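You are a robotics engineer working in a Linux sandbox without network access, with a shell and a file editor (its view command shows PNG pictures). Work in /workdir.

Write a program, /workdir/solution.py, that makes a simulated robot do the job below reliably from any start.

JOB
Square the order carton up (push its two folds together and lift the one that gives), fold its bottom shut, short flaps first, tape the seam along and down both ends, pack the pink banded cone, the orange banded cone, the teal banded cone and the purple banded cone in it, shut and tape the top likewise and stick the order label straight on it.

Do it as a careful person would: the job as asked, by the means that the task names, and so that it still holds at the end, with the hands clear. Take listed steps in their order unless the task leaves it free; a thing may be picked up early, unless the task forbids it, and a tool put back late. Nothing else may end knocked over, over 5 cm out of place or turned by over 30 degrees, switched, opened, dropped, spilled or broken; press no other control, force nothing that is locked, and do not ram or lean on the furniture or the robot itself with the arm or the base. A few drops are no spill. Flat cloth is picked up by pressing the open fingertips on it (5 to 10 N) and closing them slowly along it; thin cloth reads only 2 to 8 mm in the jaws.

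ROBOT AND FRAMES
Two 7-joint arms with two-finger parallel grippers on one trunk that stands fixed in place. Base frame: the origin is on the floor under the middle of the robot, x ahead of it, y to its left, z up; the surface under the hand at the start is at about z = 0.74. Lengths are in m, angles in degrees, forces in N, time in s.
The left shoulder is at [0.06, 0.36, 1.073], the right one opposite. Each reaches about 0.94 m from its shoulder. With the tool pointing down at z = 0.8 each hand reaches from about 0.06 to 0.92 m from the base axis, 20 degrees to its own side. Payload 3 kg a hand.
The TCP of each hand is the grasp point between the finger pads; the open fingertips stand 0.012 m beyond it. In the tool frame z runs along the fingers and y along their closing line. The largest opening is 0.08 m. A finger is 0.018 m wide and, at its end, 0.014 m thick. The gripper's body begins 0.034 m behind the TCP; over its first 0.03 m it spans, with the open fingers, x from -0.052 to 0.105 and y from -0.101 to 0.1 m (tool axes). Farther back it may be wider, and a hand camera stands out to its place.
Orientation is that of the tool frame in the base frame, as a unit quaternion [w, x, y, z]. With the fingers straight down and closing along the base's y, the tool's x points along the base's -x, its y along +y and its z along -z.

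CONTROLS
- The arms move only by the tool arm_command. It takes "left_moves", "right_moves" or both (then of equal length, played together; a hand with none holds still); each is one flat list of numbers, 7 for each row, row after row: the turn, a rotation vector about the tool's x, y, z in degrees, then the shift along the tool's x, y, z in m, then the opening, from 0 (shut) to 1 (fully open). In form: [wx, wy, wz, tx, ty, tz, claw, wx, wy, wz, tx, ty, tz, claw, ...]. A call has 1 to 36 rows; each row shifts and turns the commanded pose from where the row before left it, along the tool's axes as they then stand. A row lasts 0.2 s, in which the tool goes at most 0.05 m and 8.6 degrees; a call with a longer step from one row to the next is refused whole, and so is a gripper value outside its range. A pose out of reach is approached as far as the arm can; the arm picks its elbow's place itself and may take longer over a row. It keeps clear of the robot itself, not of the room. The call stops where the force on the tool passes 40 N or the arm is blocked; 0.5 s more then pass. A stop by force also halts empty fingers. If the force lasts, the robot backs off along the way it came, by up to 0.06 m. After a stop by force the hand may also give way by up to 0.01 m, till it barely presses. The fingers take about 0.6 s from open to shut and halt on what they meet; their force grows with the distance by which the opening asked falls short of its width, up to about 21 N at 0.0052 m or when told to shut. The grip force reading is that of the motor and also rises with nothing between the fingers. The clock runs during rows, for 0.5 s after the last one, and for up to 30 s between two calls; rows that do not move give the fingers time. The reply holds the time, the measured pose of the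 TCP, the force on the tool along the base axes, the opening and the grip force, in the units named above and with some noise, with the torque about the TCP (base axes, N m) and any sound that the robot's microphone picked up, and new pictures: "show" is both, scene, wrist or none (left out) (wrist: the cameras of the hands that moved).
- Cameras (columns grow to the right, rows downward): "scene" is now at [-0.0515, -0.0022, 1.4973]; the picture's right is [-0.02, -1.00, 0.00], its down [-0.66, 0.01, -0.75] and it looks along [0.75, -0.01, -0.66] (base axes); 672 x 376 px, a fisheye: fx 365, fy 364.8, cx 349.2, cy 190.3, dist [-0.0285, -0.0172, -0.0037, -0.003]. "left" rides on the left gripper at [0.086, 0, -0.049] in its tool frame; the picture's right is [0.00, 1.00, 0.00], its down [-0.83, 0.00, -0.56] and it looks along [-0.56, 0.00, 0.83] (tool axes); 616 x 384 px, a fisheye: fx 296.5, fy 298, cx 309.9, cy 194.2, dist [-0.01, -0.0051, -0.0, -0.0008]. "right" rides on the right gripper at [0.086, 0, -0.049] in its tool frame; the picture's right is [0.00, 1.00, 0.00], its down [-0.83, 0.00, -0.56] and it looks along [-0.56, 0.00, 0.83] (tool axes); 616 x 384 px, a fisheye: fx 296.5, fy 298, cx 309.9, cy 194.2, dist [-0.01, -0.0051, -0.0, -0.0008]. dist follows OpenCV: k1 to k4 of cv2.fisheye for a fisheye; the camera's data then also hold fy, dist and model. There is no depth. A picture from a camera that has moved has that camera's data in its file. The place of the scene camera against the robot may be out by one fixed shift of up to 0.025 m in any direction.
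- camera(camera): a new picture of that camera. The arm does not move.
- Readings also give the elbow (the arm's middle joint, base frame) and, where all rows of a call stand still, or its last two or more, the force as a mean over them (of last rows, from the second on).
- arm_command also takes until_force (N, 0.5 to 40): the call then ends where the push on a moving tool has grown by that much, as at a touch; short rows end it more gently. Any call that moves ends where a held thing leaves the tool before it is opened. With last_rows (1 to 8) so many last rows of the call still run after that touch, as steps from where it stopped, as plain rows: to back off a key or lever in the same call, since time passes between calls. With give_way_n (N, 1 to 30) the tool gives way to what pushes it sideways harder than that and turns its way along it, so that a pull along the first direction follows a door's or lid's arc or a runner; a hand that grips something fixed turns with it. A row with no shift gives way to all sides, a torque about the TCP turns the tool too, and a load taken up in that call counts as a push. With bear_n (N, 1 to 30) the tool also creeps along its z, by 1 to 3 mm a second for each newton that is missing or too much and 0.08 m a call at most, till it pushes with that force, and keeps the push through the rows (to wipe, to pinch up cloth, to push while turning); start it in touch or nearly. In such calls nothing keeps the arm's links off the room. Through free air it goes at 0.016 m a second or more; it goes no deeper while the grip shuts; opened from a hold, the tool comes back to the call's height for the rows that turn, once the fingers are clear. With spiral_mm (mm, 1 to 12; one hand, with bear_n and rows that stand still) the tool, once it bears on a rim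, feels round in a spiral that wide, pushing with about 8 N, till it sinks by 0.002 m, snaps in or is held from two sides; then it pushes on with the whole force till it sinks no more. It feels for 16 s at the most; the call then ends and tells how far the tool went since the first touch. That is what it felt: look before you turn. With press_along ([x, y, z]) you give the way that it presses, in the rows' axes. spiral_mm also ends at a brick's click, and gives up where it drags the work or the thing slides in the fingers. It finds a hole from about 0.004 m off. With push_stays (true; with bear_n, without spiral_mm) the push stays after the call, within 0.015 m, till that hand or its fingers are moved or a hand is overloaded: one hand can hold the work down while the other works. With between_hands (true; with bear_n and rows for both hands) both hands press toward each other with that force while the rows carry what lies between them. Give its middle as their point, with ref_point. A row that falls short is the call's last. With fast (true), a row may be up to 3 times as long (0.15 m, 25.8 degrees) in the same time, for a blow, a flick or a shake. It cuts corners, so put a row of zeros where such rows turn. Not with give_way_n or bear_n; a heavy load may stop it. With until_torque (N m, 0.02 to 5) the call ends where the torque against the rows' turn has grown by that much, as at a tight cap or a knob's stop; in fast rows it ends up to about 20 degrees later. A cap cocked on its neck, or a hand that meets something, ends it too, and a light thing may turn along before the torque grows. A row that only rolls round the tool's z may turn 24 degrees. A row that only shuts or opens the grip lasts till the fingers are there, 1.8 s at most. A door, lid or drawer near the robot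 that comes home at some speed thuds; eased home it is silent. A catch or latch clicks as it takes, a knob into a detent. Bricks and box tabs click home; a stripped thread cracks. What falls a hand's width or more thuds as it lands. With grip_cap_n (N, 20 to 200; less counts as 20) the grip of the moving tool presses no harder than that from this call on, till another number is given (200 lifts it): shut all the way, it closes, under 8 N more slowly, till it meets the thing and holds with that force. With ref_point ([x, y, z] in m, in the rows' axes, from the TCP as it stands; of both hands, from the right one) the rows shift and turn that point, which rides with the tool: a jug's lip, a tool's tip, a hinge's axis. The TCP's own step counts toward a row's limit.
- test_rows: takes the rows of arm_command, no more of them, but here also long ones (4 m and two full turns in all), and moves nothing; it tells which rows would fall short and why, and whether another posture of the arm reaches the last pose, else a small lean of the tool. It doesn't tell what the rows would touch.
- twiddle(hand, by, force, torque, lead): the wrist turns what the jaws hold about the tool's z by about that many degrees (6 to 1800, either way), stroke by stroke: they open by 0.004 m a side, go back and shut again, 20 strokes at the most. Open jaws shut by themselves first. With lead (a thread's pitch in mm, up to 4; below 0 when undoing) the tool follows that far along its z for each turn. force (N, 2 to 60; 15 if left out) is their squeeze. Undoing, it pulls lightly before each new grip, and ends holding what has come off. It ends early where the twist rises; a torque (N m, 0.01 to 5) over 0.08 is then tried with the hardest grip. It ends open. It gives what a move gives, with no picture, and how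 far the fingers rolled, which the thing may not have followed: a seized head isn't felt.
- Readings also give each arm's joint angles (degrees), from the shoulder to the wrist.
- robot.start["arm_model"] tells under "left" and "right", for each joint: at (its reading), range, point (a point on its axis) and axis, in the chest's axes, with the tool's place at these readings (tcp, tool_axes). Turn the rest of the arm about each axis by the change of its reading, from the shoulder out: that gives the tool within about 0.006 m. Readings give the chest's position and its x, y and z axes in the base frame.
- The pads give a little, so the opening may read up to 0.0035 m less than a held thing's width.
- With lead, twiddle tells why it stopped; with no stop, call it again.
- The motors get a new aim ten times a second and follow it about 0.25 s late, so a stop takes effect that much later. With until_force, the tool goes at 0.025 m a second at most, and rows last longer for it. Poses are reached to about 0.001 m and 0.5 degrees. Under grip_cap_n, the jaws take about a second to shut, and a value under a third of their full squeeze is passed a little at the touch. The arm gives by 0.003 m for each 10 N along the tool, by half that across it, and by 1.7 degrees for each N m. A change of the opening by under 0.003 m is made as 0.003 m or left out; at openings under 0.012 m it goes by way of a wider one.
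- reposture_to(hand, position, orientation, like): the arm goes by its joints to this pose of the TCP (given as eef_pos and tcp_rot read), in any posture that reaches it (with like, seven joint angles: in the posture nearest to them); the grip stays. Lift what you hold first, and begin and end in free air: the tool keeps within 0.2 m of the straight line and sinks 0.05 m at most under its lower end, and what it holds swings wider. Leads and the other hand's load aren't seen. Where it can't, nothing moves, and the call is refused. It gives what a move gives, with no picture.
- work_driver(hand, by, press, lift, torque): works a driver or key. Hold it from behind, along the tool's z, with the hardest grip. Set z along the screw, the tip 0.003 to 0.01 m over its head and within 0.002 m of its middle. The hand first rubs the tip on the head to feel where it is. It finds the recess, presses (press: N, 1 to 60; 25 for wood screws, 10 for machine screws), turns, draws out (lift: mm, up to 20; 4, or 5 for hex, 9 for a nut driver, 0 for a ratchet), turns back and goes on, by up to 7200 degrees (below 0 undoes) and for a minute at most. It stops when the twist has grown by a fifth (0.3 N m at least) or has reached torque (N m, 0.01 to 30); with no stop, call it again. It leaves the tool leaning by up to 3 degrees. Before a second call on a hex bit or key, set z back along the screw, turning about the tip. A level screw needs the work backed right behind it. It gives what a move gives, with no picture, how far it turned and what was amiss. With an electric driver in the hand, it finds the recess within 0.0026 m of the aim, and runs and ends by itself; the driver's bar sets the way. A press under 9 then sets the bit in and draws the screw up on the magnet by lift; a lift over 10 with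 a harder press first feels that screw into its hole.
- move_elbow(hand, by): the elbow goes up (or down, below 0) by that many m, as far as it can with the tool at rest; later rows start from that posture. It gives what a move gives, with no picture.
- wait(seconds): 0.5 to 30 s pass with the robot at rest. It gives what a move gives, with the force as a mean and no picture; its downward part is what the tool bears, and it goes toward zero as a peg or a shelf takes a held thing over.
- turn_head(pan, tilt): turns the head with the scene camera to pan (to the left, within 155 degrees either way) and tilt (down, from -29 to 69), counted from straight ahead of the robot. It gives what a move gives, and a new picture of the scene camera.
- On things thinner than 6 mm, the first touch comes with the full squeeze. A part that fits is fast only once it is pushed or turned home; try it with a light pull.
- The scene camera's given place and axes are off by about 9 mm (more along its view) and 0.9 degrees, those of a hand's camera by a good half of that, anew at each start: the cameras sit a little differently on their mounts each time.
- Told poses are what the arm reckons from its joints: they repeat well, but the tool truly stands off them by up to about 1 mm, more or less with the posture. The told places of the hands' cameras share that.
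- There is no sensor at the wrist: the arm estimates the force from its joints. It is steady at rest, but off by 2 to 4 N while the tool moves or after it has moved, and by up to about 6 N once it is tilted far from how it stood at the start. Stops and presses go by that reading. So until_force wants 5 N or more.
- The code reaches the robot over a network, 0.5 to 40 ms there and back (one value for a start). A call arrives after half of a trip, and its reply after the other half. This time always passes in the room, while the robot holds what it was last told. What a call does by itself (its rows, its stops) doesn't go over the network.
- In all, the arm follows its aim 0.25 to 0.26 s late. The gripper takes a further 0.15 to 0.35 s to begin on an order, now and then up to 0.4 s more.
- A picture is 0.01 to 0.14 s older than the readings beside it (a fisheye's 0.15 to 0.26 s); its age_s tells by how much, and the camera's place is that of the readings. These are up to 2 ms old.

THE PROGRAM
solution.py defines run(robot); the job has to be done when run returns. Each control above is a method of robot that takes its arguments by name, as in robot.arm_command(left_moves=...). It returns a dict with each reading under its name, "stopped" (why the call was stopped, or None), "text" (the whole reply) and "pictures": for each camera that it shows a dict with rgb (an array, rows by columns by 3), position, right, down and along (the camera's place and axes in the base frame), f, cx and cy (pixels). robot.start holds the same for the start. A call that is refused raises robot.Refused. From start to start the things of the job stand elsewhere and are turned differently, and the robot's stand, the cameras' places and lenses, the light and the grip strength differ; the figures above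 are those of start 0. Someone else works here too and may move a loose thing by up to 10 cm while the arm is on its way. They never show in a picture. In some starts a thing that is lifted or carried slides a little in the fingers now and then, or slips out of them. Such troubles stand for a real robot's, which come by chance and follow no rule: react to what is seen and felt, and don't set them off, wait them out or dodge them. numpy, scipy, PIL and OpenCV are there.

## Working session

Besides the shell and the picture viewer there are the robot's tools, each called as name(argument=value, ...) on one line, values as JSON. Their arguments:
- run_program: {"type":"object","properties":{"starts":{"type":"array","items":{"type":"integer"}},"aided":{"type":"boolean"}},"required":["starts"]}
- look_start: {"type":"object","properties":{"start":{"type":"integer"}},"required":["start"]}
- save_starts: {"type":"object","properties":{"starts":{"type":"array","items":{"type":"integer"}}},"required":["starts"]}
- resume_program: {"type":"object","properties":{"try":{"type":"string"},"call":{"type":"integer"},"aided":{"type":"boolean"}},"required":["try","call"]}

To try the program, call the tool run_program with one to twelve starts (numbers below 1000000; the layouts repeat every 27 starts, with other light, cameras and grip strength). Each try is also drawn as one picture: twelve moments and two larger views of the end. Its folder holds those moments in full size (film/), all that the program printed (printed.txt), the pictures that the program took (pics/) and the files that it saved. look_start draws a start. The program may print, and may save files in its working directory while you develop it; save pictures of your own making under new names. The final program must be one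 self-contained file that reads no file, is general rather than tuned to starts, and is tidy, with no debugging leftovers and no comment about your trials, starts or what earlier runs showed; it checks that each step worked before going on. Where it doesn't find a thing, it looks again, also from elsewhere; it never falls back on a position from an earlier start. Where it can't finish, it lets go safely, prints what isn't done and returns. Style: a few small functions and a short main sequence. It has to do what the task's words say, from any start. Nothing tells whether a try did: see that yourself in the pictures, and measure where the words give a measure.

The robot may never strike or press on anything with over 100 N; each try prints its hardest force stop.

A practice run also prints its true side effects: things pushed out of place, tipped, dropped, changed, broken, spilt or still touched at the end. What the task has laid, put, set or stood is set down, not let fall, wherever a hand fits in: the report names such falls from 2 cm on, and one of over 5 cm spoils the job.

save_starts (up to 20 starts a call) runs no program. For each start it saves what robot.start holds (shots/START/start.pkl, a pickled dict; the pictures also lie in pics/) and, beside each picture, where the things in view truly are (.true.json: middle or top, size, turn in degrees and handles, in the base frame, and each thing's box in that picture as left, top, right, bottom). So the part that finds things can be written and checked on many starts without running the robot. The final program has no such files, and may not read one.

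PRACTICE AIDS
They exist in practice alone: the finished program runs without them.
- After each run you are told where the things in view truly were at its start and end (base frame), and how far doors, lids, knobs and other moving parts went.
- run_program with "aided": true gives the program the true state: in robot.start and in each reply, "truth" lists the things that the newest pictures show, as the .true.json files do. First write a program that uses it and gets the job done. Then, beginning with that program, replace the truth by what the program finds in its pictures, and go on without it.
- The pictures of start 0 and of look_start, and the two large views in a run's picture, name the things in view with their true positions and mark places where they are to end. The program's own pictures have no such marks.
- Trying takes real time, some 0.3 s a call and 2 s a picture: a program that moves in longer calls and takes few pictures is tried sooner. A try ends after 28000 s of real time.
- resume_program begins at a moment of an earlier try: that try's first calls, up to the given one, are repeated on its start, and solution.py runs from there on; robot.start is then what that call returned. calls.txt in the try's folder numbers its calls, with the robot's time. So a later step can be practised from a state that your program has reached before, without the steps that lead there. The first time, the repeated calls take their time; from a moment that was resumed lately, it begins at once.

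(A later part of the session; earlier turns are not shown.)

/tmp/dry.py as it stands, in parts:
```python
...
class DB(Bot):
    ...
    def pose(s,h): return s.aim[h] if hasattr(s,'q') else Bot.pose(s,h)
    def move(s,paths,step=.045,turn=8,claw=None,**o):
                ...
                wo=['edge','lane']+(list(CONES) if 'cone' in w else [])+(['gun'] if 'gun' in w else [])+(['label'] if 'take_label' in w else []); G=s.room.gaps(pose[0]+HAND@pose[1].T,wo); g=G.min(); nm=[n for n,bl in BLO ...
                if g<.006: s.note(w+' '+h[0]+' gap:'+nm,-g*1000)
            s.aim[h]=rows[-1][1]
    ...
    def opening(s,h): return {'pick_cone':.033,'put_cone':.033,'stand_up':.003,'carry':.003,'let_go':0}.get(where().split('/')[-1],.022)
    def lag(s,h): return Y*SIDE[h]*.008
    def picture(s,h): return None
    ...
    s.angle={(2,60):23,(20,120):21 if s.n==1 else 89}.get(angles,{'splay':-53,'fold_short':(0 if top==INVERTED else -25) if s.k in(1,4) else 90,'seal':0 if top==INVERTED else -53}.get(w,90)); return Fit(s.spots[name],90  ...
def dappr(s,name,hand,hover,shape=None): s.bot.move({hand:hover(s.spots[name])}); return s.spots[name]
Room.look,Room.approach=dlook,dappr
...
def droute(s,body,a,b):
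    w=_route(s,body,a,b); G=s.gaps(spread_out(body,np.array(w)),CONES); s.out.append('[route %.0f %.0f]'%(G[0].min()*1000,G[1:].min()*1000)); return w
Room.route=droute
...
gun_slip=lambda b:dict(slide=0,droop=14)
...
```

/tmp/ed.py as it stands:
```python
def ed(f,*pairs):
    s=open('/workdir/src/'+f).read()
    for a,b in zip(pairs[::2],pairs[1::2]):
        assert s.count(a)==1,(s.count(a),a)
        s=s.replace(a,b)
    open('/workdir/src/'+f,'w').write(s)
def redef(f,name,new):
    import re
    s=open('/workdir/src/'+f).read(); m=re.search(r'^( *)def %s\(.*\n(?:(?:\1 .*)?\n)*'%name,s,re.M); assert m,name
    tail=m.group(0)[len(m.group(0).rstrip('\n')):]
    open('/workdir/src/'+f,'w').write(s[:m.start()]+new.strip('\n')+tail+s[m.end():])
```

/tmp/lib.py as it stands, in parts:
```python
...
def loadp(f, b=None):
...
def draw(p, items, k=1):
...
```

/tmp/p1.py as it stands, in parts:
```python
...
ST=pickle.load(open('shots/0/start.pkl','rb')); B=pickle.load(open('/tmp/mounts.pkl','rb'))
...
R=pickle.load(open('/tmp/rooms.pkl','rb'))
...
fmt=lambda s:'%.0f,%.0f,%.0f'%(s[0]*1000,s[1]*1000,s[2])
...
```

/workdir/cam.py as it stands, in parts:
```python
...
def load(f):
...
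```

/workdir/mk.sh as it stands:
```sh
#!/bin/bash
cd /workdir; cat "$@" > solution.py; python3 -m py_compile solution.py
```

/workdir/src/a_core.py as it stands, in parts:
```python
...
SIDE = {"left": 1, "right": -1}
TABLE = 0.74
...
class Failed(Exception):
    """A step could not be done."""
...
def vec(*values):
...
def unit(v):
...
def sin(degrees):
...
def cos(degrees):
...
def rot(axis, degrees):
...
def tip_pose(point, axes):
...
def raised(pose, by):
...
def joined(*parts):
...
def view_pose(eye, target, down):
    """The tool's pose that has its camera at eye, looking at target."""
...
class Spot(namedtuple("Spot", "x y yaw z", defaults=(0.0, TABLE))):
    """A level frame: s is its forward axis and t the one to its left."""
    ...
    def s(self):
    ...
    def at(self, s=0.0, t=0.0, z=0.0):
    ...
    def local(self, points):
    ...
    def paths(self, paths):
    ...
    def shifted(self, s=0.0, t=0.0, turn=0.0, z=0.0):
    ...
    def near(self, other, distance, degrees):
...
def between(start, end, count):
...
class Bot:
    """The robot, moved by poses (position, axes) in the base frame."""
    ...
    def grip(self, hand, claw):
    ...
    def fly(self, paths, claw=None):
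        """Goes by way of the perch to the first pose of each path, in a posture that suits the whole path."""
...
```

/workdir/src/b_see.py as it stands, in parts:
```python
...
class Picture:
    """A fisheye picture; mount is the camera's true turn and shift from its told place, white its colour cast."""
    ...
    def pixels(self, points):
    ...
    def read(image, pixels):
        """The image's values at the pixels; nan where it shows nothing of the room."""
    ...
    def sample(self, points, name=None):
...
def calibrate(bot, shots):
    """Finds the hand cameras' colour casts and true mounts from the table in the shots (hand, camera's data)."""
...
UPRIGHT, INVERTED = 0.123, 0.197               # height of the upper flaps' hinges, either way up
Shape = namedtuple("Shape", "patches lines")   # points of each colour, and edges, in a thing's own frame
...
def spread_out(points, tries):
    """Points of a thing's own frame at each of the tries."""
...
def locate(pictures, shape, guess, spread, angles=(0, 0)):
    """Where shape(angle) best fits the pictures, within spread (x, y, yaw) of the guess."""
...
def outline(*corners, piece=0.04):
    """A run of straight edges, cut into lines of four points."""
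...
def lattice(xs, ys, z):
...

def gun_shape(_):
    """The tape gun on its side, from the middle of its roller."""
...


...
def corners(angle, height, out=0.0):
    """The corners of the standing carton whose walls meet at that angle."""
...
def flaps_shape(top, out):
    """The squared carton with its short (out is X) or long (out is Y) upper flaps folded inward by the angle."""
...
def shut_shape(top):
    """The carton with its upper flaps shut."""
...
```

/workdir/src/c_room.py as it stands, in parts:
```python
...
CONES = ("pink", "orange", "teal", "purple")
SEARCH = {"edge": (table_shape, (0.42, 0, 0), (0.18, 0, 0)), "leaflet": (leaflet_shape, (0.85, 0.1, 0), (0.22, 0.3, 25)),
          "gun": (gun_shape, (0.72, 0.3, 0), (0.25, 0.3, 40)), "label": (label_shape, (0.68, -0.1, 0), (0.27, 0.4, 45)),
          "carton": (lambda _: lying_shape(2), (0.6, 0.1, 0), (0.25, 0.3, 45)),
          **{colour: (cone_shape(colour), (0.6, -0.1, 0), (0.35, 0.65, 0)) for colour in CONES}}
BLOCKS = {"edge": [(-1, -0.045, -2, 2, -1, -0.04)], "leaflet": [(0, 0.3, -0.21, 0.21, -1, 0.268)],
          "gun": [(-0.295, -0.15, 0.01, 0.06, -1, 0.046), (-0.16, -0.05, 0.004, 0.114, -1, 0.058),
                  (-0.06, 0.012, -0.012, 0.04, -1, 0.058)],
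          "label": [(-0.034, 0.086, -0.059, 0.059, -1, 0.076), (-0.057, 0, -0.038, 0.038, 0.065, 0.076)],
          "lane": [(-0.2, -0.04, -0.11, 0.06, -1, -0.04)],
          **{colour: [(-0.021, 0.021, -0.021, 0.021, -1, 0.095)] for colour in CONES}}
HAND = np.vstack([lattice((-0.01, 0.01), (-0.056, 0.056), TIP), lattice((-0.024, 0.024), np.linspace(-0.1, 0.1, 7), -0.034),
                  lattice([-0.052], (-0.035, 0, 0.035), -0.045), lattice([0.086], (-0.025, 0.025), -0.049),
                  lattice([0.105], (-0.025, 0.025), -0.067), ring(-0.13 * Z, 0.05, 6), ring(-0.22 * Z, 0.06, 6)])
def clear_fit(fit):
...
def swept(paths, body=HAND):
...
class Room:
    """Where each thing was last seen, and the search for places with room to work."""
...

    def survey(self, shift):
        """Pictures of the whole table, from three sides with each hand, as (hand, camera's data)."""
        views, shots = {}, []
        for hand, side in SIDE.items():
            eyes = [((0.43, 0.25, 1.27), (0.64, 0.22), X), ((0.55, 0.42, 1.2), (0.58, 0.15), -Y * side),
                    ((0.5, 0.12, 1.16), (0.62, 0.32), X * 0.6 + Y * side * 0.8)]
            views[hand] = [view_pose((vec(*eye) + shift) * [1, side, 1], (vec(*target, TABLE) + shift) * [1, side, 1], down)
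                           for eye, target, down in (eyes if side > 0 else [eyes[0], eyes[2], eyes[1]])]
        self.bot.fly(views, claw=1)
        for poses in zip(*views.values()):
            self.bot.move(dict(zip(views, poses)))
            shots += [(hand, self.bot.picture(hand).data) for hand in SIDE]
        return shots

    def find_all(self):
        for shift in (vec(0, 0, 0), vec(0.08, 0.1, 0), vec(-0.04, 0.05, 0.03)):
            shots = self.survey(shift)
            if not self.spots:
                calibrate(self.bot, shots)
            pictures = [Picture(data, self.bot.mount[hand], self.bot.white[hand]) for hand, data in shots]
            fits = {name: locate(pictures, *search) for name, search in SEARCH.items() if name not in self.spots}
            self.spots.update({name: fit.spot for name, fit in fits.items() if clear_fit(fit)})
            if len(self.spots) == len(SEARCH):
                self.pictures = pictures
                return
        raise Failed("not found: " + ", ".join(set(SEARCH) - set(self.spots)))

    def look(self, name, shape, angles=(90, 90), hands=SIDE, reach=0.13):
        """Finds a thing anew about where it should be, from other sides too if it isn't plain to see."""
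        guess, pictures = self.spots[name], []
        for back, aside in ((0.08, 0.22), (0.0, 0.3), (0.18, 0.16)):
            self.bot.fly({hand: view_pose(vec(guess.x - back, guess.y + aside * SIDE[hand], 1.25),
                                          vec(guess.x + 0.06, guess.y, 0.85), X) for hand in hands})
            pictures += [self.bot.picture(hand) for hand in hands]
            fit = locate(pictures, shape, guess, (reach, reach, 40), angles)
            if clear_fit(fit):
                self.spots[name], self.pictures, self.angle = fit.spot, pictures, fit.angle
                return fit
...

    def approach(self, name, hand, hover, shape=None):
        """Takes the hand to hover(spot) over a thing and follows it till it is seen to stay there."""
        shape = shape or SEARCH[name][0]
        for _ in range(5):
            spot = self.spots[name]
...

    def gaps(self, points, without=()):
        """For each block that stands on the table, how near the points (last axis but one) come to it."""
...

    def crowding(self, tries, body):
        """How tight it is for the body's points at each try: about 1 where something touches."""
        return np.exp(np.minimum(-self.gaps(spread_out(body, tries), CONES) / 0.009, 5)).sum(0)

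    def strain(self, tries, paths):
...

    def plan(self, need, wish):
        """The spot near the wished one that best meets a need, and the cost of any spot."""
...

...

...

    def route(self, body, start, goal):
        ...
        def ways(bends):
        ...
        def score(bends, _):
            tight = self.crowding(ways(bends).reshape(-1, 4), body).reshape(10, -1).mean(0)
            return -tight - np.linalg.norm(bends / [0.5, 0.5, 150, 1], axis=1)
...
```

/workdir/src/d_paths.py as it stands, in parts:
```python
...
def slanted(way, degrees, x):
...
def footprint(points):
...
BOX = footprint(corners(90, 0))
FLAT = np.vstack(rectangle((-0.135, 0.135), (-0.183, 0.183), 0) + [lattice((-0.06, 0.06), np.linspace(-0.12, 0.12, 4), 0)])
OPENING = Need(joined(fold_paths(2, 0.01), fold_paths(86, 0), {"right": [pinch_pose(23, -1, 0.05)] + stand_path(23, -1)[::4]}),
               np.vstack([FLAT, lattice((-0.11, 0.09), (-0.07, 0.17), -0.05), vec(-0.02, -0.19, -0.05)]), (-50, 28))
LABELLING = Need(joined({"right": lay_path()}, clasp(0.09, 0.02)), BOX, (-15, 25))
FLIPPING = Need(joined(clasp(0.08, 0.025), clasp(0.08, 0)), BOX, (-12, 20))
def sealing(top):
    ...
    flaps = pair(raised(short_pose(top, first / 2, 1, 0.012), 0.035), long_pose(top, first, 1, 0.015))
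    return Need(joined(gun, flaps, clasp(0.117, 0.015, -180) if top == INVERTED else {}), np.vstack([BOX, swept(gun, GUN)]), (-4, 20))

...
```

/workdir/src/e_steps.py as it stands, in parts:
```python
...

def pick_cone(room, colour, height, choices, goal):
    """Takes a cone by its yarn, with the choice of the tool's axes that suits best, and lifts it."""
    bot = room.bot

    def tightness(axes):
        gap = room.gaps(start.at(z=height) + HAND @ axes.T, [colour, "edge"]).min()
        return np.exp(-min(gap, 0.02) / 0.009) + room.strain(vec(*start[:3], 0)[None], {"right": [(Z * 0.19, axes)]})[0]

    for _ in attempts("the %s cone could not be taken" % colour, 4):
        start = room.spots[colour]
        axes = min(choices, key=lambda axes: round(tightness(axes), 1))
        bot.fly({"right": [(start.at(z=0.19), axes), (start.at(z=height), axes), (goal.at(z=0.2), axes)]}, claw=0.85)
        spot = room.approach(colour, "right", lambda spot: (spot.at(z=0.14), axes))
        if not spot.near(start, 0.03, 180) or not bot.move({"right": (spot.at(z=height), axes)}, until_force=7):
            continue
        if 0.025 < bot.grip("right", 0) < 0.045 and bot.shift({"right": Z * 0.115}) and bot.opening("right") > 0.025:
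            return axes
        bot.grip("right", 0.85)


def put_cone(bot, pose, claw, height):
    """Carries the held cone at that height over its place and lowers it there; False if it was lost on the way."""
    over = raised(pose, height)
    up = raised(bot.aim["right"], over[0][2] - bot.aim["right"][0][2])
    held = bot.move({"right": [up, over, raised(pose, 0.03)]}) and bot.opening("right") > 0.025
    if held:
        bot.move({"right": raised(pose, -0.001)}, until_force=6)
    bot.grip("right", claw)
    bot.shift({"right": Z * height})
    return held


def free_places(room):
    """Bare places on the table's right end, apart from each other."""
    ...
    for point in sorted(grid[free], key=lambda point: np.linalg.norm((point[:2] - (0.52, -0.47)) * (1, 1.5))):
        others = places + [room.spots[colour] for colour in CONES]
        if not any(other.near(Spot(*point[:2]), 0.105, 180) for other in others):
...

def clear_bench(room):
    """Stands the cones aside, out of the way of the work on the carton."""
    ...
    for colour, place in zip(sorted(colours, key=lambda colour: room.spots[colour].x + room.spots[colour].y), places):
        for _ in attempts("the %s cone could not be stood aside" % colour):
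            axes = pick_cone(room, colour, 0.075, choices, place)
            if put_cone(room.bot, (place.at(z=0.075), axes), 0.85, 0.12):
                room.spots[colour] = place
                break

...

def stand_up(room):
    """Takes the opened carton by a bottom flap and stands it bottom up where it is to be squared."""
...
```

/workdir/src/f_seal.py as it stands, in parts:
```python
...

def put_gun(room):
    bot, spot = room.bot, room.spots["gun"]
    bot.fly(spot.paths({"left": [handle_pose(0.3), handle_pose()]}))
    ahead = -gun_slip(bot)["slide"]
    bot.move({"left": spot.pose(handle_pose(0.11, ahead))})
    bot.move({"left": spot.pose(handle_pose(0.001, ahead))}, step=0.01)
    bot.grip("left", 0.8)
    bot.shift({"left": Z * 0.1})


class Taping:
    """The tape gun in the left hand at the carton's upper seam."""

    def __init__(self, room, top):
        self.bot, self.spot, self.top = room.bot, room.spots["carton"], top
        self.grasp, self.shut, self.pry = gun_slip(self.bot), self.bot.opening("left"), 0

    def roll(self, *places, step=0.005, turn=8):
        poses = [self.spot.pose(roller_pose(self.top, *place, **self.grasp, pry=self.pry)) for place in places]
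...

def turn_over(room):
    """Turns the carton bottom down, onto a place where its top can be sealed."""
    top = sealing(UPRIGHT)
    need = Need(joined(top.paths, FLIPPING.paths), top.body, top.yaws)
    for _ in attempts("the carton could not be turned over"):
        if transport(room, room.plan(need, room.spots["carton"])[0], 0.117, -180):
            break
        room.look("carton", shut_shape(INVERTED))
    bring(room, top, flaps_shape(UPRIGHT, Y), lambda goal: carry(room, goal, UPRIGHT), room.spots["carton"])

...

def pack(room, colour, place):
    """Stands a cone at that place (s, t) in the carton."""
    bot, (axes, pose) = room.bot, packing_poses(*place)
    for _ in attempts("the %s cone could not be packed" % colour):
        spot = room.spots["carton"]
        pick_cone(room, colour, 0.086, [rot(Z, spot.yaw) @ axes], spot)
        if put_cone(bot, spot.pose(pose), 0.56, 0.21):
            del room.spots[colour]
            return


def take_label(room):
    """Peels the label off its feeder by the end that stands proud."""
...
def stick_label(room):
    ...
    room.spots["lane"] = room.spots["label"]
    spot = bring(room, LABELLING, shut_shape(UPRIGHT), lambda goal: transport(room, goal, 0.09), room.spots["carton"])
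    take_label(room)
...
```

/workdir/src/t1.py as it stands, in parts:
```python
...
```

View /workdir/v/a.png

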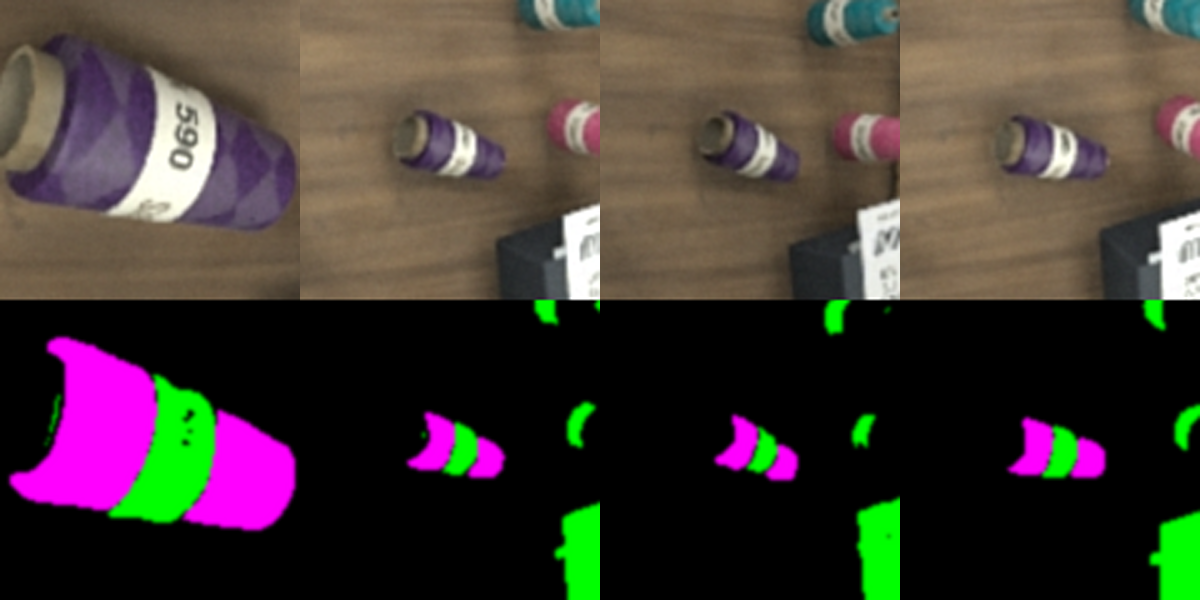

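```bash
cd /workdir; python3 - <<'EOF'
import sys; sys.path.insert(0,'/tmp')
from ed import *
ed('b_see.py','''def gun_shape(_):''','''def fallen_shape(colour):
    """A cone on its side, from its middle, with the tip toward s."""
    def arc(s, most=60):
        radius = 0.0192 - 0.097 * s
        return [vec(s, radius * sin(angle), 0.018 - 0.087 * s + radius * cos(angle)) for angle in np.linspace(-most, most, 4)]

    sides = [line for end in (0, 3) for line in outline(arc(-0.038, 90)[end], arc(0.036, 90)[end], piece=0.025)]
    yarn = [point for s in (-0.034, -0.02, 0.017, 0.031) for point in arc(s)]
    return lambda _: Shape({colour: yarn, "white": arc(-0.001, 40)}, sides + [arc(-0.0115), arc(0.0085)])


def gun_shape(_):''')
redef('c_room.py','survey','''    def survey(self, shift):
        """Takes pictures of the whole table, from three sides with each hand; the first ones also calibrate the cameras."""
        bot, views, shots = self.bot, {}, []
        for hand, side in SIDE.items():
            eyes = [((0.43, 0.25, 1.27), (0.64, 0.22), X), ((0.55, 0.42, 1.2), (0.58, 0.15), -Y * side),
                    ((0.5, 0.12, 1.16), (0.62, 0.32), X * 0.6 + Y * side * 0.8)]
            views[hand] = [view_pose((vec(*eye) + shift) * [1, side, 1], (vec(*target, TABLE) + shift) * [1, side, 1], down)
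                           for eye, target, down in (eyes if side > 0 else [eyes[0], eyes[2], eyes[1]])]
        bot.fly(views, claw=1)
        for poses in zip(*views.values()):
            bot.move(dict(zip(views, poses)))
            shots += [(hand, bot.picture(hand).data) for hand in SIDE]
        if not self.spots:
            calibrate(bot, shots)
        self.pictures = [Picture(data, bot.mount[hand], bot.white[hand]) for hand, data in shots]
''')
redef('c_room.py','find_all','''    def find_all(self):
        for shift in (vec(0, 0, 0), vec(0.08, 0.1, 0), vec(-0.04, 0.05, 0.03)):
            self.survey(shift)
            fits = {name: locate(self.pictures, *search) for name, search in SEARCH.items() if name not in self.spots}
            self.spots.update({name: fit.spot for name, fit in fits.items() if clear_fit(fit)})
            if len(self.spots) == len(SEARCH):
                return
        raise Failed("not found: " + ", ".join(set(SEARCH) - set(self.spots)))

    def search(self, name, turn):
        """Looks all over the table for a thing that was lost, and takes the likeliest spot."""
        self.survey(0 * Z)
        self.spots[name] = locate(self.pictures, SEARCH[name][0], (0.6, -0.05, 0), (0.35, 0.7, turn)).spot
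        return self.spots[name]

    def overhead(self, spot, height):
        """Two pictures of a spot from above with the right hand."""
        views = [view_pose(spot.at(z=height) + Y * aside, spot.at() + X * 0.03, X) for aside in (-0.05, 0.05)]
        self.bot.fly({"right": views})
        pictures = [self.bot.picture("right")]
        self.bot.move({"right": views[1]})
        return pictures + [self.bot.picture("right")]
''')
ed('c_room.py','''            fit = locate(pictures, shape, guess, (reach, reach, 40), angles)
            if clear_fit(fit):''','''            fit = len(pictures) > 1 and locate(pictures, shape, guess, (reach, reach, 40), angles)
            if fit and clear_fit(fit):''',
'''    def approach(self, name, hand, hover, shape=None):
        """Takes the hand to hover(spot) over a thing and follows it till it is seen to stay there."""
        shape = shape or SEARCH[name][0]
''','''    def approach(self, name, hand, hover):
        """Takes the hand to hover(spot) over a thing and follows it till it is seen to stay there."""
        shape = SEARCH[name][0]
''',
'''    def plan(self, need, wish):''','''    def tightness(self, pose, colour):
        """How hard it is for the right hand to be at a pose on the cone of that colour."""
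        gap = self.gaps(pose[0] + HAND @ pose[1].T, [colour, "edge"]).min()
        over = {"right": [(pose[0] * [1, 1, 0] + Z * 0.19, pose[1])]}
        return round(np.exp(-min(gap, 0.02) / 0.009) + self.strain(np.zeros((1, 4)), over)[0], 1)

    def plan(self, need, wish):''')
redef('e_steps.py','pick_cone','''def pick_cone(room, colour, height, choices, goal):
    """Takes a cone by its yarn, with the choice of the tool's axes that suits best, and lifts it."""
    bot, start = room.bot, room.spots[colour]
    axes = min(choices, key=lambda axes: room.tightness((start.at(z=height), axes), colour))
    bot.fly({"right": [(start.at(z=0.19), axes), (start.at(z=height), axes), (goal.at(z=0.2), axes)]}, claw=0.85)
    spot = room.approach(colour, "right", lambda spot: (spot.at(z=0.14), axes))
    if not spot.near(start, 0.03, 180):
        return pick_cone(room, colour, height, choices, goal)
    lift_cone(bot, (spot.at(z=height), axes))
    return axes


def lift_cone(bot, pose):
    if not (bot.move({"right": pose}, until_force=7) and 0.025 < bot.grip("right", 0) < 0.045
            and bot.shift({"right": Z * 0.115}) and bot.opening("right") > 0.025):
        bot.grip("right", 0.85)
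        raise Failed("the cone could not be taken")
''')
redef('e_steps.py','put_cone','''def put_cone(bot, pose, claw, height):
    """Carries the held cone at that height over its place and lowers it there."""
    over = raised(pose, height)
    up = raised(bot.aim["right"], over[0][2] - bot.aim["right"][0][2])
    bot.move({"right": [up, over]})
    must(bot.opening("right") > 0.025, "the cone was lost on the way")
    if bot.move({"right": raised(pose, 0.045)}):
        bot.move({"right": raised(pose, -0.001)}, until_force=6)
    held = bot.opening("right") > 0.025
    bot.grip("right", claw)
    bot.shift({"right": Z * height})
    must(held, "the cone was lost on the way")
''')
ed('e_steps.py','others = places + [room.spots[colour] for colour in CONES]','others = places + [room.spots[colour] for colour in CONES if colour in room.spots]',
'''def clear_bench(room):''','''def recover_cone(room, colour):
    """Finds a cone that was lost. If it lies on its side, takes it aslant and stands it up on a free place."""
    bot, hold = room.bot, (vec(0.0225, 0, 0.018), slanted(-X, 50, Z))
    for _ in attempts("the %s cone could not be stood up again" % colour, 4):
        spot = room.search(colour, 0)
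        fit = locate(room.overhead(spot, 0.38), fallen_shape(colour), spot, (0.08, 0.08, 180))
        if fit.cover < 0.7:
            return
        ends = [place.shifted(turn=turn) for place in free_places(room)[:6] for turn in (0, -30, 30, -60, 60)]
        upright = Z * 0.07, rot(Y, -95) @ hold[1]
        end = min(ends, key=lambda end: room.tightness(end.pose(upright), colour))
        with suppress(Failed):
            bot.fly(fit.spot.paths({"right": [raised(hold, 0.2), hold]}), claw=0.85)
            bot.move({"right": fit.spot.pose(raised(hold, 0.05))})
            lift_cone(bot, fit.spot.pose(hold))
            bot.fly(end.paths({"right": [raised(upright, 0.2), upright]}))
            put_cone(bot, end.pose(upright), 0.85, 0.14)
            room.spots[colour] = end._replace(yaw=0)
            return


def cone_attempts(room, colour, what):
    """Tries at a step with a cone, which is looked for anew after each one that fails."""
    for attempt in attempts("the %s cone could not be %s" % (colour, what), 5):
        if attempt:
            recover_cone(room, colour)
        yield


def clear_bench(room):''',
'''        for _ in attempts("the %s cone could not be stood aside" % colour):
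            axes = pick_cone(room, colour, 0.075, choices, place)
            if put_cone(room.bot, (place.at(z=0.075), axes), 0.85, 0.12):
                room.spots[colour] = place
''','''        for _ in cone_attempts(room, colour, "stood aside"):
            with suppress(Failed):
                axes = pick_cone(room, colour, 0.075, choices, place)
                put_cone(room.bot, (place.at(z=0.075), axes), 0.85, 0.12)
                room.spots[colour] = place
''')
redef('f_seal.py','pack','''def pack(room, colour, place):
    """Stands a cone at that place (s, t) in the carton, and looks whether it is in."""
    spot, (axes, pose) = room.spots["carton"], packing_poses(*place)
    inside = spot.place(lattice(np.linspace(-0.1, 0.1, 51), np.linspace(-0.07, 0.07, 36), UPRIGHT))
    for _ in cone_attempts(room, colour, "packed"):
        with suppress(Failed):
            pick_cone(room, colour, 0.086, [rot(Z, spot.yaw) @ axes], spot)
            put_cone(room.bot, spot.pose(pose), 0.56, 0.21)
        if min(np.nansum(picture.sample(inside, colour)) for picture in room.overhead(spot, 0.45)) > 12:
            del room.spots[colour]
            return
''')
redef('f_seal.py','put_gun','''def put_gun(room):
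    """Lays the gun back in its place, first picking it up again if it was lost."""
    bot, spot, ahead = room.bot, room.spots["gun"], 0
    for _ in attempts("the tape gun could not be put back"):
        if bot.opening("left") < 0.018:
            room.search("gun", 180)
            take_gun(room)
        room.spots["gun"] = spot
        bot.fly(spot.paths({"left": [handle_pose(0.3), handle_pose()]}))
        with suppress(Failed):
            ahead = -gun_slip(bot)["slide"]
        bot.move({"left": spot.pose(handle_pose(0.11, ahead))})
        bot.move({"left": spot.pose(handle_pose(0.001, ahead))}, step=0.01)
        if bot.opening("left") > 0.018:
            bot.grip("left", 0.8)
            bot.shift({"left": Z * 0.1})
            return
''')
redef('e_steps.py','stand_up','''def swing_up(room, goal):
    """Takes the opened carton by a bottom flap and stands it at the goal; False if it wasn't held all the way."""
    bot, spot, angle = room.bot, room.spots["carton"], room.angle
    hand = "right" if spot.yaw < 40 * spot.y else "left"
    path = [spot.pose(pinch_pose(angle, SIDE[hand], *off)) for off in ((0.05, 0.09), (0.05, 0), (0, 0))]
    swing = [spot.pose(pose) for pose in stand_path(angle, SIDE[hand])]
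    hanging = spot.shifted(-0.04 + 0.076 * sin(angle), 0.076 - 0.076 * cos(angle), 90)
    hold = hanging.local(swing[-1][0]) - Z * 0.015, rot(Z, -hanging.yaw) @ swing[-1][1]
    way, lift = [hanging] + between(hanging, goal, 3), lift_for(room, footprint(corners(angle, 0)), hanging, goal)
    bot.fly({hand: path + swing[::3] + [place.pose(hold) for place in way[1:]]}, claw=0.6)
    if not (bot.move({hand: path}, until_force=10) and 0.0015 < bot.grip(hand, 0) < 0.016):
        bot.move({hand: path[::-1]}, claw=0.6)
        return False
    bot.move({hand: swing}, step=0.03)
    if bot.opening(hand) > 0.0015:
        bot.move({hand: [place.pose(raised(hold, lift)) for place in way]}, step=0.03, turn=5)
    held = bot.opening(hand) > 0.0015
    if held:
        bot.move({hand: goal.pose(raised(hold, -0.002))}, until_force=6)
    bot.grip(hand, 0.5)
    bot.shift({hand: Z * 0.06})
    return held


def stand_up(room):
    """Stands the opened carton bottom up where it is to be squared."""
    wish = room.plan(sealing(INVERTED), BENCH)[0]
    place = room.plan(squaring(), Spot(wish.x, wish.y, -25))[0]
    for _ in attempts("the opened carton could not be stood up"):
        goal = place.shifted(turn=SQUARING_TURN + 90 - diagonal(room.angle)[1])
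        if not swing_up(room, goal):
            with suppress(Failed):
                room.look("carton", lying_shape, (10, 60), reach=0.2)
                continue
        room.spots["carton"] = goal
        return
''')
EOF
sed -i 's/^def dappr(s,name,hand,hover,shape=None)/Room.overhead=lambda s,spot,h:[type("P",(),dict(sample=lambda *a:np.ones(99)))()]\ndef dappr(s,name,hand,hover,shape=None)/; s/return {.pick_cone.:.033,/return {"lift_cone":.033,"swing_up":.003,"pick_cone":.033,/' /tmp/dry.py
cat > /tmp/m8.py <<'EOF'
exec(open('/tmp/lib.py').read())
P=[loadp(glob.glob('runs/076_start120/p%03d_*'%n)[0]) for n in (9,10,11,12)]; ims=[]
for ps in (P[1:3],P[1:],P[:1]):
    f=locate(ps,fallen_shape('purple'),Spot(.49,-.29),(.08,.08,180)); print(f)
for c,g in (('teal',P[1].truth['teal banded cone']),('pink',P[1].truth['pink banded cone'])): print(c,locate(P[1:3],fallen_shape(c),Spot(*g['centre'][:2]),(.08,.08,180)))
f=locate(P[1:],fallen_shape('purple'),Spot(.49,-.29),(.08,.08,180))
for p in P:
    c=p.pixels(f.spot.at(z=.02)).astype(int)*3; im=np.pad(draw(p,[(fallen_shape('purple')(0),f.spot)],3),((180,180),(180,180),(0,0))); ims.append(im[c[1]+30:c[1]+330,c[0]+30:c[0]+330])
cv2.imwrite('v/a.png',np.hstack(ims))
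EOF
python3 /tmp/m8.py; python3 /tmp/dry.py src/t1.py 10 12 11
```

```text
Fit(spot=Spot(x=np.float64(0.5080956272348733), y=np.float64(-0.26142354885147445), yaw=np.float64(73.13207321377544), z=0.74), angle=np.float64(0.0), cover=np.float64(0.8829615116119385), sharpness=np.float64(0.6741358041763306))
Fit(spot=Spot(x=np.float64(0.5086155088632952), y=np.float64(-0.26192853357460283), yaw=np.float64(72.45457680958431), z=0.74), angle=np.float64(0.0), cover=np.float64(0.897477388381958), sharpness=np.float64(0.6678745746612549))
Fit(spot=Spot(x=np.float64(0.5077380807657791), y=np.float64(-0.2619704138174637), yaw=np.float64(68.54358853911168), z=0.74), angle=np.float64(0.0), cover=np.float64(0.9943569898605347), sharpness=np.float64(0.5409616231918335))
teal Fit(spot=Spot(x=np.float64(0.39234568975044776), y=np.float64(-0.18523627696702513), yaw=np.float64(-85.34724536029269), z=0.74), angle=np.float64(0.0), cover=np.float64(0.7432168126106262), sharpness=np.float64(0.5266029834747314))
pink Fit(spot=Spot(x=np.float64(0.579), y=np.float64(-0.12554703536405803), yaw=np.float64(-17.451539752337276), z=0.74), angle=np.float64(0.0), cover=np.float64(0.4999696612358093), sharpness=np.float64(0.49957627058029175))
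10 556,-176,-27(1.2) [route 51 -40] 557,-176,-27(0.5) 449,10,17(1.3) 486,61,-16(0.3) 498,93,-19(0.1) 418,-31,5(3.5) 485,30,18(0.7) 441,134,-1(0.7) 
      open_out/slide_flat l gap:label -20; open_out/slide_flat r gap:label -20; open_out l gap:label -8; turn_over/transport r gap:label -4; seal/fold_long r gap:label -5; bring/transport r gap:label -31
12 424,-52,-34(1.2) [route 40 10] 424,-52,-34(0.8) 423,-101,4(0.5) 476,-29,-14(0.4) 484,-5,-15(0.2) 420,-61,5(0.6) 422,-60,5(0.4) 403,-23,8(0.4) 
      open_out/fly r reach 12; open_out r reach 14; seal/fold_short l gap:label 3
11 527,-124,-23(0.5) [route 40 12] 527,-124,-23(0.1) 541,18,12(0.2) 546,12,-22(0.1) 549,9,-22(0.1) 501,-25,12(0.3) 509,-18,11(0.1) 502,-25,12(0.1) 
      take_label/fly r reach 105; take_label/dappr r reach 100; stick_label/take_label r reach 101; stick_label r reach 13
```

View /workdir/v/a.png

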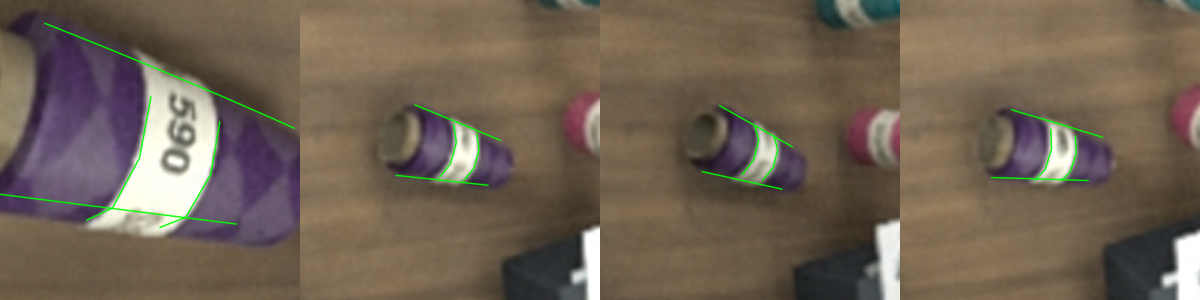

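```bash
cd /workdir; sed -i 's/if fit.cover < 0.7:/if fit.cover < 0.75:/' src/e_steps.py; cat /tmp/map.py | head -30; cat > /tmp/m9.py <<'EOF'
exec(open('/tmp/p1.py').read())
for k in range(27): print(k, *('%s %s'%(n[:3],fmt(R[str(k)][n])) for n in ('carton','label','gun','leaflet')), 'edge %.0f'%(R[str(k)]['edge'][0]*1000))
EOF
python3 /tmp/m9.py
```

```text
def room_map(S,name,extra=()):
    im=np.full((230,300,3),255,np.uint8); px=lambda p:np.int32(np.c_[(0.6-p[:,1])*300,(0.97-p[:,0])*300])
    for n,bl in BLOCKS.items():
        for s0,s1,t0,t1,top,sl in bl: cv2.fillPoly(im,[px(Spot(*S[n]).place([[s0,t0,0],[s1,t0,0],[s1,t1,0],[s0,t1,0]]))],{'edge':(220,220,220),'gun':(0,0,220),'label':(60,60,60),'leaflet':(150,200,200)}.get(n,(255,150,255)))
    for spot,(a,b),c in [(Spot(*S['carton']),(.135,.183),(180,220,255))]+list(extra): cv2.polylines(im,[px(spot.place([[a,b,0],[-a,b,0],[-a,-b,0],[a,-b,0]]))],True,c,1,cv2.LINE_AA)
    cv2.circle(im,tuple(px(np.array([[.55,0]]))[0].tolist()),2,(0,0,0),-1); cv2.putText(im,name,(3,15),0,.5,(0,0,0)); return cv2.copyMakeBorder(im,1,1,1,1,0)
10 edge 345,0,0 leaflet 771,215,4 gun 722,395,7 label 565,-107,4 carton 523,135,11Traceback (most recent call last):
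  File "/tmp/m9.py", line 1, in <module>
    exec(open('/tmp/p1.py').read())
    ~~~~^^^^^^^^^^^^^^^^^^^^^^^^^^^
  File "<string>", line 26, in <module>
NameError: name 'OPEN_NEEDS' is not defined
```

```bash
cd /workdir; ls runs/076_start118/pics | head -3; python3 -c "
import cv2,glob,pickle,numpy as np
d=pickle.load(open(glob.glob('runs/076_start118/p001_*')[0],'rb')); im=np.array(d['data']['rgb'])[...,::-1]
cv2.imwrite('v/a.png',cv2.resize(cv2.rotate(im[:330],cv2.ROTATE_180),None,fx=1.4,fy=1.4))"
```

```text
000_left.json
000_left.png
000_right.json
```

View /workdir/v/a.png

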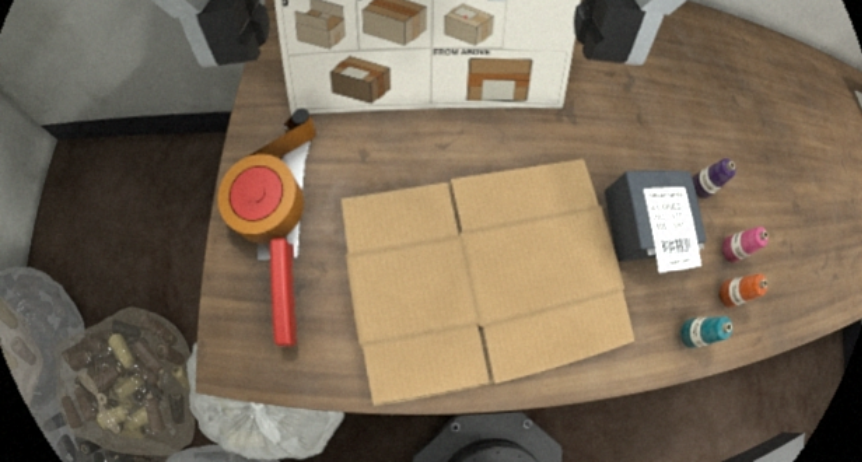

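```bash
cd /workdir; python3 - <<'EOF'
import sys; sys.path.insert(0,'/tmp')
from ed import *
ed('d_paths.py','[lattice((-0.06, 0.06), np.linspace(-0.12, 0.12, 4), 0)]','[lattice((-0.07, 0, 0.07), np.linspace(-0.12, 0.12, 5), 0)]')
EOF
cat > /tmp/m9.py <<'EOF'
__name__='x'; exec(open('/tmp/p1.py').read())
class Rob: start=ST
def mk(k):
    room=Room(Bot(Rob)); room.spots={n:Spot(*v) for n,v in R[str(k)].items()}; return room
def brk(room,need,s):
    T=vec(*s[:3],0)[None]; nm=[n for n,bl in BLOCKS.items() if n in room.spots and n not in CONES for _ in bl]; out=[]
    for tag,b in (('body',need.body),*((h,swept({h:p})) for h,p in need.paths.items())):
        G=room.gaps(spread_out(b,T),CONES)[:,0]; out+=['%s/%s %.0f'%(tag,n,g*1000) for n,g in zip(nm,G) if g<.012]
    return ', '.join(out)+' strain %.2f'%room.strain(T,need.paths)[0]
if len(sys.argv)>1:
  for k in range(27):
    room=mk(k); s,c=room.plan(OPENING,room.spots['carton']); 
    if c(s)>.45: print(k,fmt(room.spots['carton']),'->',fmt(s),'%.2f'%c(s),brk(room,OPENING,s))
EOF
python3 /tmp/m9.py 1
```

```text
1 553,133,27 -> 532,86,-41 0.75  strain 0.04
2 589,160,9 -> 485,1,-20 0.64  strain 0.12
4 647,-27,35 -> 524,-136,-13 0.55  strain 0.03
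10 523,135,11 -> 478,103,-47 1.26 body/label 12 strain 0.24
11 580,21,30 -> 527,-124,-23 0.53  strain 0.01
12 520,102,-4 -> 424,-52,-34 1.19 body/label 10 strain 0.36
13 591,219,-10 -> 500,127,-42 0.92  strain 0.28
15 574,64,2 -> 519,12,-42 0.74  strain 0.02
18 453,193,-3 -> 481,130,-44 1.25  strain 0.49
19 691,111,-7 -> 622,27,-32 0.47  strain 0.00
20 526,143,14 -> 530,90,-41 0.69  strain 0.04
21 598,142,13 -> 506,35,-13 0.59  strain 0.09
22 596,40,2 -> 521,-25,-34 0.54  strain 0.02
23 467,125,6 -> 491,85,-47 0.79  strain 0.10
25 726,130,7 -> 544,-7,-20 0.55  strain 0.01
26 486,95,-28 -> 496,120,-43 0.68  strain 0.25
```

```bash
cd /workdir; cat /tmp/dry.sh; bash /tmp/dry.sh src/t1.py | cut -c1-230 | grep -v '^ *$' | awk '/^[0-9]/{k=$1; r=""; for(i=1;i<=NF;i++) if($i=="[route") r=$(i+1)" "$(i+2); if($0~/FAILED/) print; printf "\n%s [%s ", k, r; next}{printf "%s", $0}'; ./mk.sh src/[a-z]_*.py src/dbg.py src/t1.py
```

```text
cd /workdir; (python3 /tmp/dry.py $1 $(seq 0 13) > /tmp/d1.txt 2>&1 ) & python3 /tmp/dry.py $1 $(seq 14 26) > /tmp/d2.txt 2>&1; wait; cat /tmp/d1.txt /tmp/d2.txt | grep -v '^ *$' | cut -c1-330

0 [40 22] 
1 [28 20]       turn_over/transport r gap:label -3; seal/fold_short l gap:label 3
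2 [40 17]       turn_over/transport r gap:label 3; seal/fold_short l gap:label 3
3 [40 5] 
4 [40 17] 
5 [40 17] 
6 [40 22] 
7 [40 30]       turn_over/transport l gap:gun -7; bring/transport l gap:gun -1
8 [40 14] 
9 [39 12] 
10 [22 12]       turn_over/transport r gap:label -4; seal/fold_long r gap:label -5; bring/transport r gap:label -31
11 [40 12]       take_label/fly r reach 105; take_label/dappr r reach 100; stick_label/take_label r reach 101; stick_label r reach 13
12 [40 10]       open_out/fly r reach 12; open_out r reach 14; seal/fold_short l gap:label 3
13 [40 13]       seal/fold_short l gap:label 3
14 [40 9]       fly/clear<stand_up/swing_up r reach 536
15 [22 16]       turn_over/transport r gap:label -0; bring/transport r gap:label -4
16 [40 21] 
17 [40 26] 
18 [40 12]       splay r reach 11; seal/fold_short r reach 14; seal/fold_short l gap:label 3
19 [37 17] 
20 [40 20]       turn_over/transport r gap:label -2; seal/fold_short l gap:label 3
21 [40 20] 
22 [39 15]       bring/transport r gap:label -4
23 [40 9]       seal/fold_short l gap:label 3
24 [40 26] 
25 [40 17] 
26 [40 20]       seal/fold_short l gap:label 3
```

```bash
cd /workdir; python3 - <<'EOF'
import sys; sys.path.insert(0,'/tmp')
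from ed import *
redef('d_paths.py','clasp','''def clasp(height, gap, roll=0.0, dip=7):
    """Fingertips on both long walls, with the hands rolled about t; to lift, nearly level so that their pads bear."""
    return {hand: [tip_pose(vec(0, (0.08 + gap) * side, height), rot(Y, roll) @ slanted(-Y * side, dip * cos(roll), Z))]
            for hand, side in SIDE.items()}
''')
ed('d_paths.py','joined({"right": lay_path()}, clasp(0.09, 0.02))','joined({"right": lay_path()}, clasp(0.095, 0.025, dip=45))')
redef('e_steps.py','transport','''def take_between(room, height, way, **lean):
    """Clasps the carton by its long walls and takes it along the way; False if it could not be clasped."""
    bot, spot = room.bot, room.spots["carton"]
    ready = spot.paths(joined(clasp(0.32, 0.04, **lean), clasp(height, 0.022, **lean)))
    bot.fly(joined(ready, {hand: path[::3] for hand, path in way.items()}), claw=1)
    clasped = bot.move(ready) and bot.move(spot.paths(clasp(height, -0.009, **lean)), step=0.005) and \\
        (bot.lag("left") - bot.lag("right")) @ spot.t > 0.008
    if clasped:
        bot.move(way, step=0.02, turn=6)
    return clasped


def unclasp(room):
    apart = unit((room.bot.aim["left"][0] - room.bot.aim["right"][0]) * [1, 1, 0])
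    room.bot.shift({hand: 0.03 * side * apart for hand, side in SIDE.items()}, step=0.006)


def flip(room, goal):
    """Lifts the carton between both hands, turns it over and sets it down at the goal; False if it could not be clasped."""
    spot, height = room.spots["carton"], 0.117
    way = [place.paths(clasp(height + 0.1, -0.009, 15 * n - 180)) for n, place in enumerate([spot] + between(spot, goal, 12))]
    clasped = take_between(room, height, joined(*way, goal.paths(clasp(INVERTED - height + 0.025, -0.009))), roll=-180)
    if clasped:
        room.bot.move(goal.paths(clasp(INVERTED - height - 0.003, -0.009)), until_force=7)
        room.spots["carton"] = goal
    unclasp(room)
    return clasped


def shove(room, goal):
    """Slides the shut carton to the goal between both hands."""
    way = [place.paths(clasp(0.095, -0.005, dip=45)) for place in room.route(BOX, room.spots["carton"], goal)]
    if take_between(room, 0.095, joined(*way), dip=45):
        room.spots["carton"] = goal
    unclasp(room)
''')
redef('f_seal.py','turn_over','''def turn_over(room):
    """Turns the carton bottom down and takes it to a place where its top can be sealed."""
    wish = room.plan(sealing(UPRIGHT), room.spots["carton"])[0]
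    for _ in attempts("the carton could not be turned over"):
        if flip(room, room.plan(FLIPPING, wish)[0]):
            break
        room.look("carton", shut_shape(INVERTED))
    bring(room, sealing(UPRIGHT), flaps_shape(UPRIGHT, Y), lambda goal: carry(room, goal, UPRIGHT), room.spots["carton"])
''')
ed('f_seal.py','lambda goal: transport(room, goal, 0.09)','lambda goal: shove(room, goal)')
EOF
cat > /tmp/drys.sh <<'EOF'
cd /workdir; (python3 /tmp/dry.py src/t1.py $(seq 0 13) > /tmp/d1.txt 2>&1 ) & python3 /tmp/dry.py src/t1.py $(seq 14 26) > /tmp/d2.txt 2>&1; wait
cat /tmp/d1.txt /tmp/d2.txt | sed 's/seal\/fold_short l gap:label 3;\? \?//' | grep -v '^ *$' | cut -c1-330 | awk '/^[0-9]/{k=$1; r=""; for(i=1;i<=NF;i++) if($i=="[route" && $(i+2)+0<8) r=r" route "$(i+2); if($0~/FAILED/) print; if(r!="") print k, r; next}{print k, $0}'
EOF
bash /tmp/drys.sh; ./mk.sh src/[a-z]_*.py src/dbg.py src/t1.py
```

```text
1       flip/take_between r gap:label -3
2  route -4]
2       flip/take_between r gap:label 3
3  route 5]
5  route -1]
7       flip/take_between l gap:gun -7
10       flip/take_between r gap:label -4; seal/fold_long r gap:label -5
11       take_label/fly r reach 105; take_label/dappr r reach 100; stick_label/take_label r reach 101; stick_label r reach 13
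12       open_out/fly r reach 12; open_out r reach 14; 
13  route -10]
14       fly/clear<stand_up/swing_up r reach 536
15  route 7]
15       flip/take_between r gap:label 5; turn_over/flip l gap:gun -0
17  route 5]
18  route -10]
18       run_tape/fly l reach 54; run_tape/roll l reach 54
20       flip/take_between r gap:label -2
23  route -10]
23       run_tape/fly l reach 11; run_tape/roll l reach 11
26  route -10]
```

```bash
cd /workdir; python3 - <<'EOF'
import sys; sys.path.insert(0,'/tmp')
from ed import *
ed('d_paths.py','clasp(0.117, 0.015, -180)','clasp(0.117, 0.025, -180)')
ed('c_room.py','''    def crowding(self, tries, body):''','''    def crowding(self, tries, body, without=CONES):''','self.gaps(spread_out(body, tries), CONES) / 0.009','self.gaps(spread_out(body, tries), without) / 0.009',
'self.crowding(ways(bends).reshape(-1, 4), body)','self.crowding(ways(bends).reshape(-1, 4), body, ["lane"])')
EOF
sed -i "s/G=s.gaps(spread_out(body,np.array(w)),CONES)/G=s.gaps(spread_out(body,np.array(w)),['lane'])/" /tmp/dry.py; python3 /tmp/dry.py src/t1.py 7 10 13 | cut -c1-300; ./mk.sh src/[a-z]_*.py src/dbg.py src/t1.py
```

```text
7 603,-82,-3(0.3) [route 40 30] 603,-82,-3(0.1) 591,121,13(0.7) 609,19,-17(0.4) 609,14,-17(0.2) 591,100,13(0.4) 597,41,14(0.4) 591,93,14(0.5) 608,88,10(0.1) 
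      flip/take_between l gap:gun -7
10 478,103,-47(1.3) [route 22 12] 478,103,-47(0.9) 455,8,17(1.3) 486,61,-16(0.2) 498,93,-19(0.1) 485,30,18(0.6) 561,-107,4(0.5) 487,30,18(0.8) 489,77,10(0.3) [route 61 18] 
      flip/take_between r gap:label -4; seal/fold_long r gap:label -5
13 500,127,-42(0.9) [route 40 13] 500,127,-42(0.6) 429,-79,8(0.5) 488,54,-16(0.4) 512,88,-19(0.1) 412,-80,1(0.7) 412,-80,1(0.0) 412,-80,1(0.6) 440,139,1(0.5) [route 56 48] 
      seal/fold_short l gap:label 3
```

```bash
cd /workdir; python3 - <<'EOF'
import sys; sys.path.insert(0,'/tmp')
from ed import *
redef('d_paths.py','footprint','''def footprint(points):
    """Points all over a carton with these corners, below the table's top so that its edge counts too."""
    inner = [point * part for point in points for part in (0, 0.5)]
    return np.vstack(outline(*points, points[0], piece=0.09) + inner) * [1, 1, 0] - 0.05 * Z
''')
EOF
sed 's/^                if g<.006: s.note/                if g<-.002 and "flip" in w: print(w,h,(pose[0]*1000).round(),pose[1][:,0].round(2),round(g*1000), HAND[np.argmin([s.room.gaps((pose[0]+pose[1]@q)[None],wo).min() for q in HAND])])\n&/' /tmp/dry.py > /tmp/dry2.py; python3 /tmp/dry2.py src/t1.py 7 10 | cut -c1-300
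```

```text
flip/take_between left [572. 201. 858.] [-0.03  0.12 -0.99] -7 [ 0.086  0.025 -0.049]
7 603,-82,-3(0.3) [route 40 30] 603,-82,-3(0.1) 591,121,13(0.7) 609,19,-17(0.4) 609,14,-17(0.2) 591,100,13(0.4) 597,41,14(0.4) 591,93,14(0.5) 608,88,10(0.1) 
      flip/take_between l gap:gun -7
flip/take_between right [479. -72. 892.] [ 0.04 -0.12 -0.99] -4 [ 0.086 -0.025 -0.049]
10 478,103,-47(1.3) [route 22 12] 478,103,-47(0.9) 455,8,17(1.3) 486,61,-16(0.2) 498,93,-19(0.1) 485,30,18(0.6) 427,125,4(0.8) 485,30,18(0.7) 489,77,10(0.3) [route 60 19] 
      flip/take_between r gap:label -4; seal/fold_long r gap:label -5
```

```bash
cd /workdir; python3 - <<'EOF'
import sys; sys.path.insert(0,'/tmp')
from ed import *
ed('d_paths.py','''    return Need(joined(gun, flaps, clasp(0.117, 0.025, -180) if top == INVERTED else {}), np.vstack([BOX, swept(gun, GUN)]), (-4, 20))''',
'''    flip = [clasp(*place, -180) for place in ((0.155, 0.025), (0.117, 0.025), (0.117, 0)) if top == INVERTED]
    return Need(joined(gun, flaps, *flip), np.vstack([BOX, swept(gun, GUN)]), (-4, 20))''')
ed('c_room.py','lattice([0.086], (-0.025, 0.025), -0.049)','lattice((0.055, 0.086), (-0.025, 0.025), -0.049)')
EOF
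python3 /tmp/dry2.py src/t1.py 7 10 15 | cut -c1-300;  ./mk.sh src/[a-z]_*.py src/dbg.py src/t1.py
```

```text
7 603,-82,-3(0.3) [route 40 30] 603,-82,-3(0.1) 588,43,18(1.0) 608,17,-17(0.2) 608,14,-17(0.2) 591,93,14(0.5) 597,41,14(0.4) 608,87,10(0.1) 
      
10 478,103,-47(1.3) [route 22 12] 478,103,-47(0.9) 415,-98,0(1.6) 487,60,-16(0.5) 498,93,-19(0.2) 485,30,18(0.8) 427,125,4(0.8) 485,30,18(0.7) 489,77,10(0.3) [route 60 19] 
      seal/fold_long r gap:label -5
15 519,12,-42(0.7) [route 22 16] 519,12,-42(0.4) 495,-29,1(0.6) 524,-25,-18(0.1) 529,-21,-19(0.1) 496,-29,4(0.2) 480,35,-1(0.9) 496,-30,4(0.3) 500,45,-0(0.2) [route 34 34] 
      turn_over/flip l gap:gun -0
```

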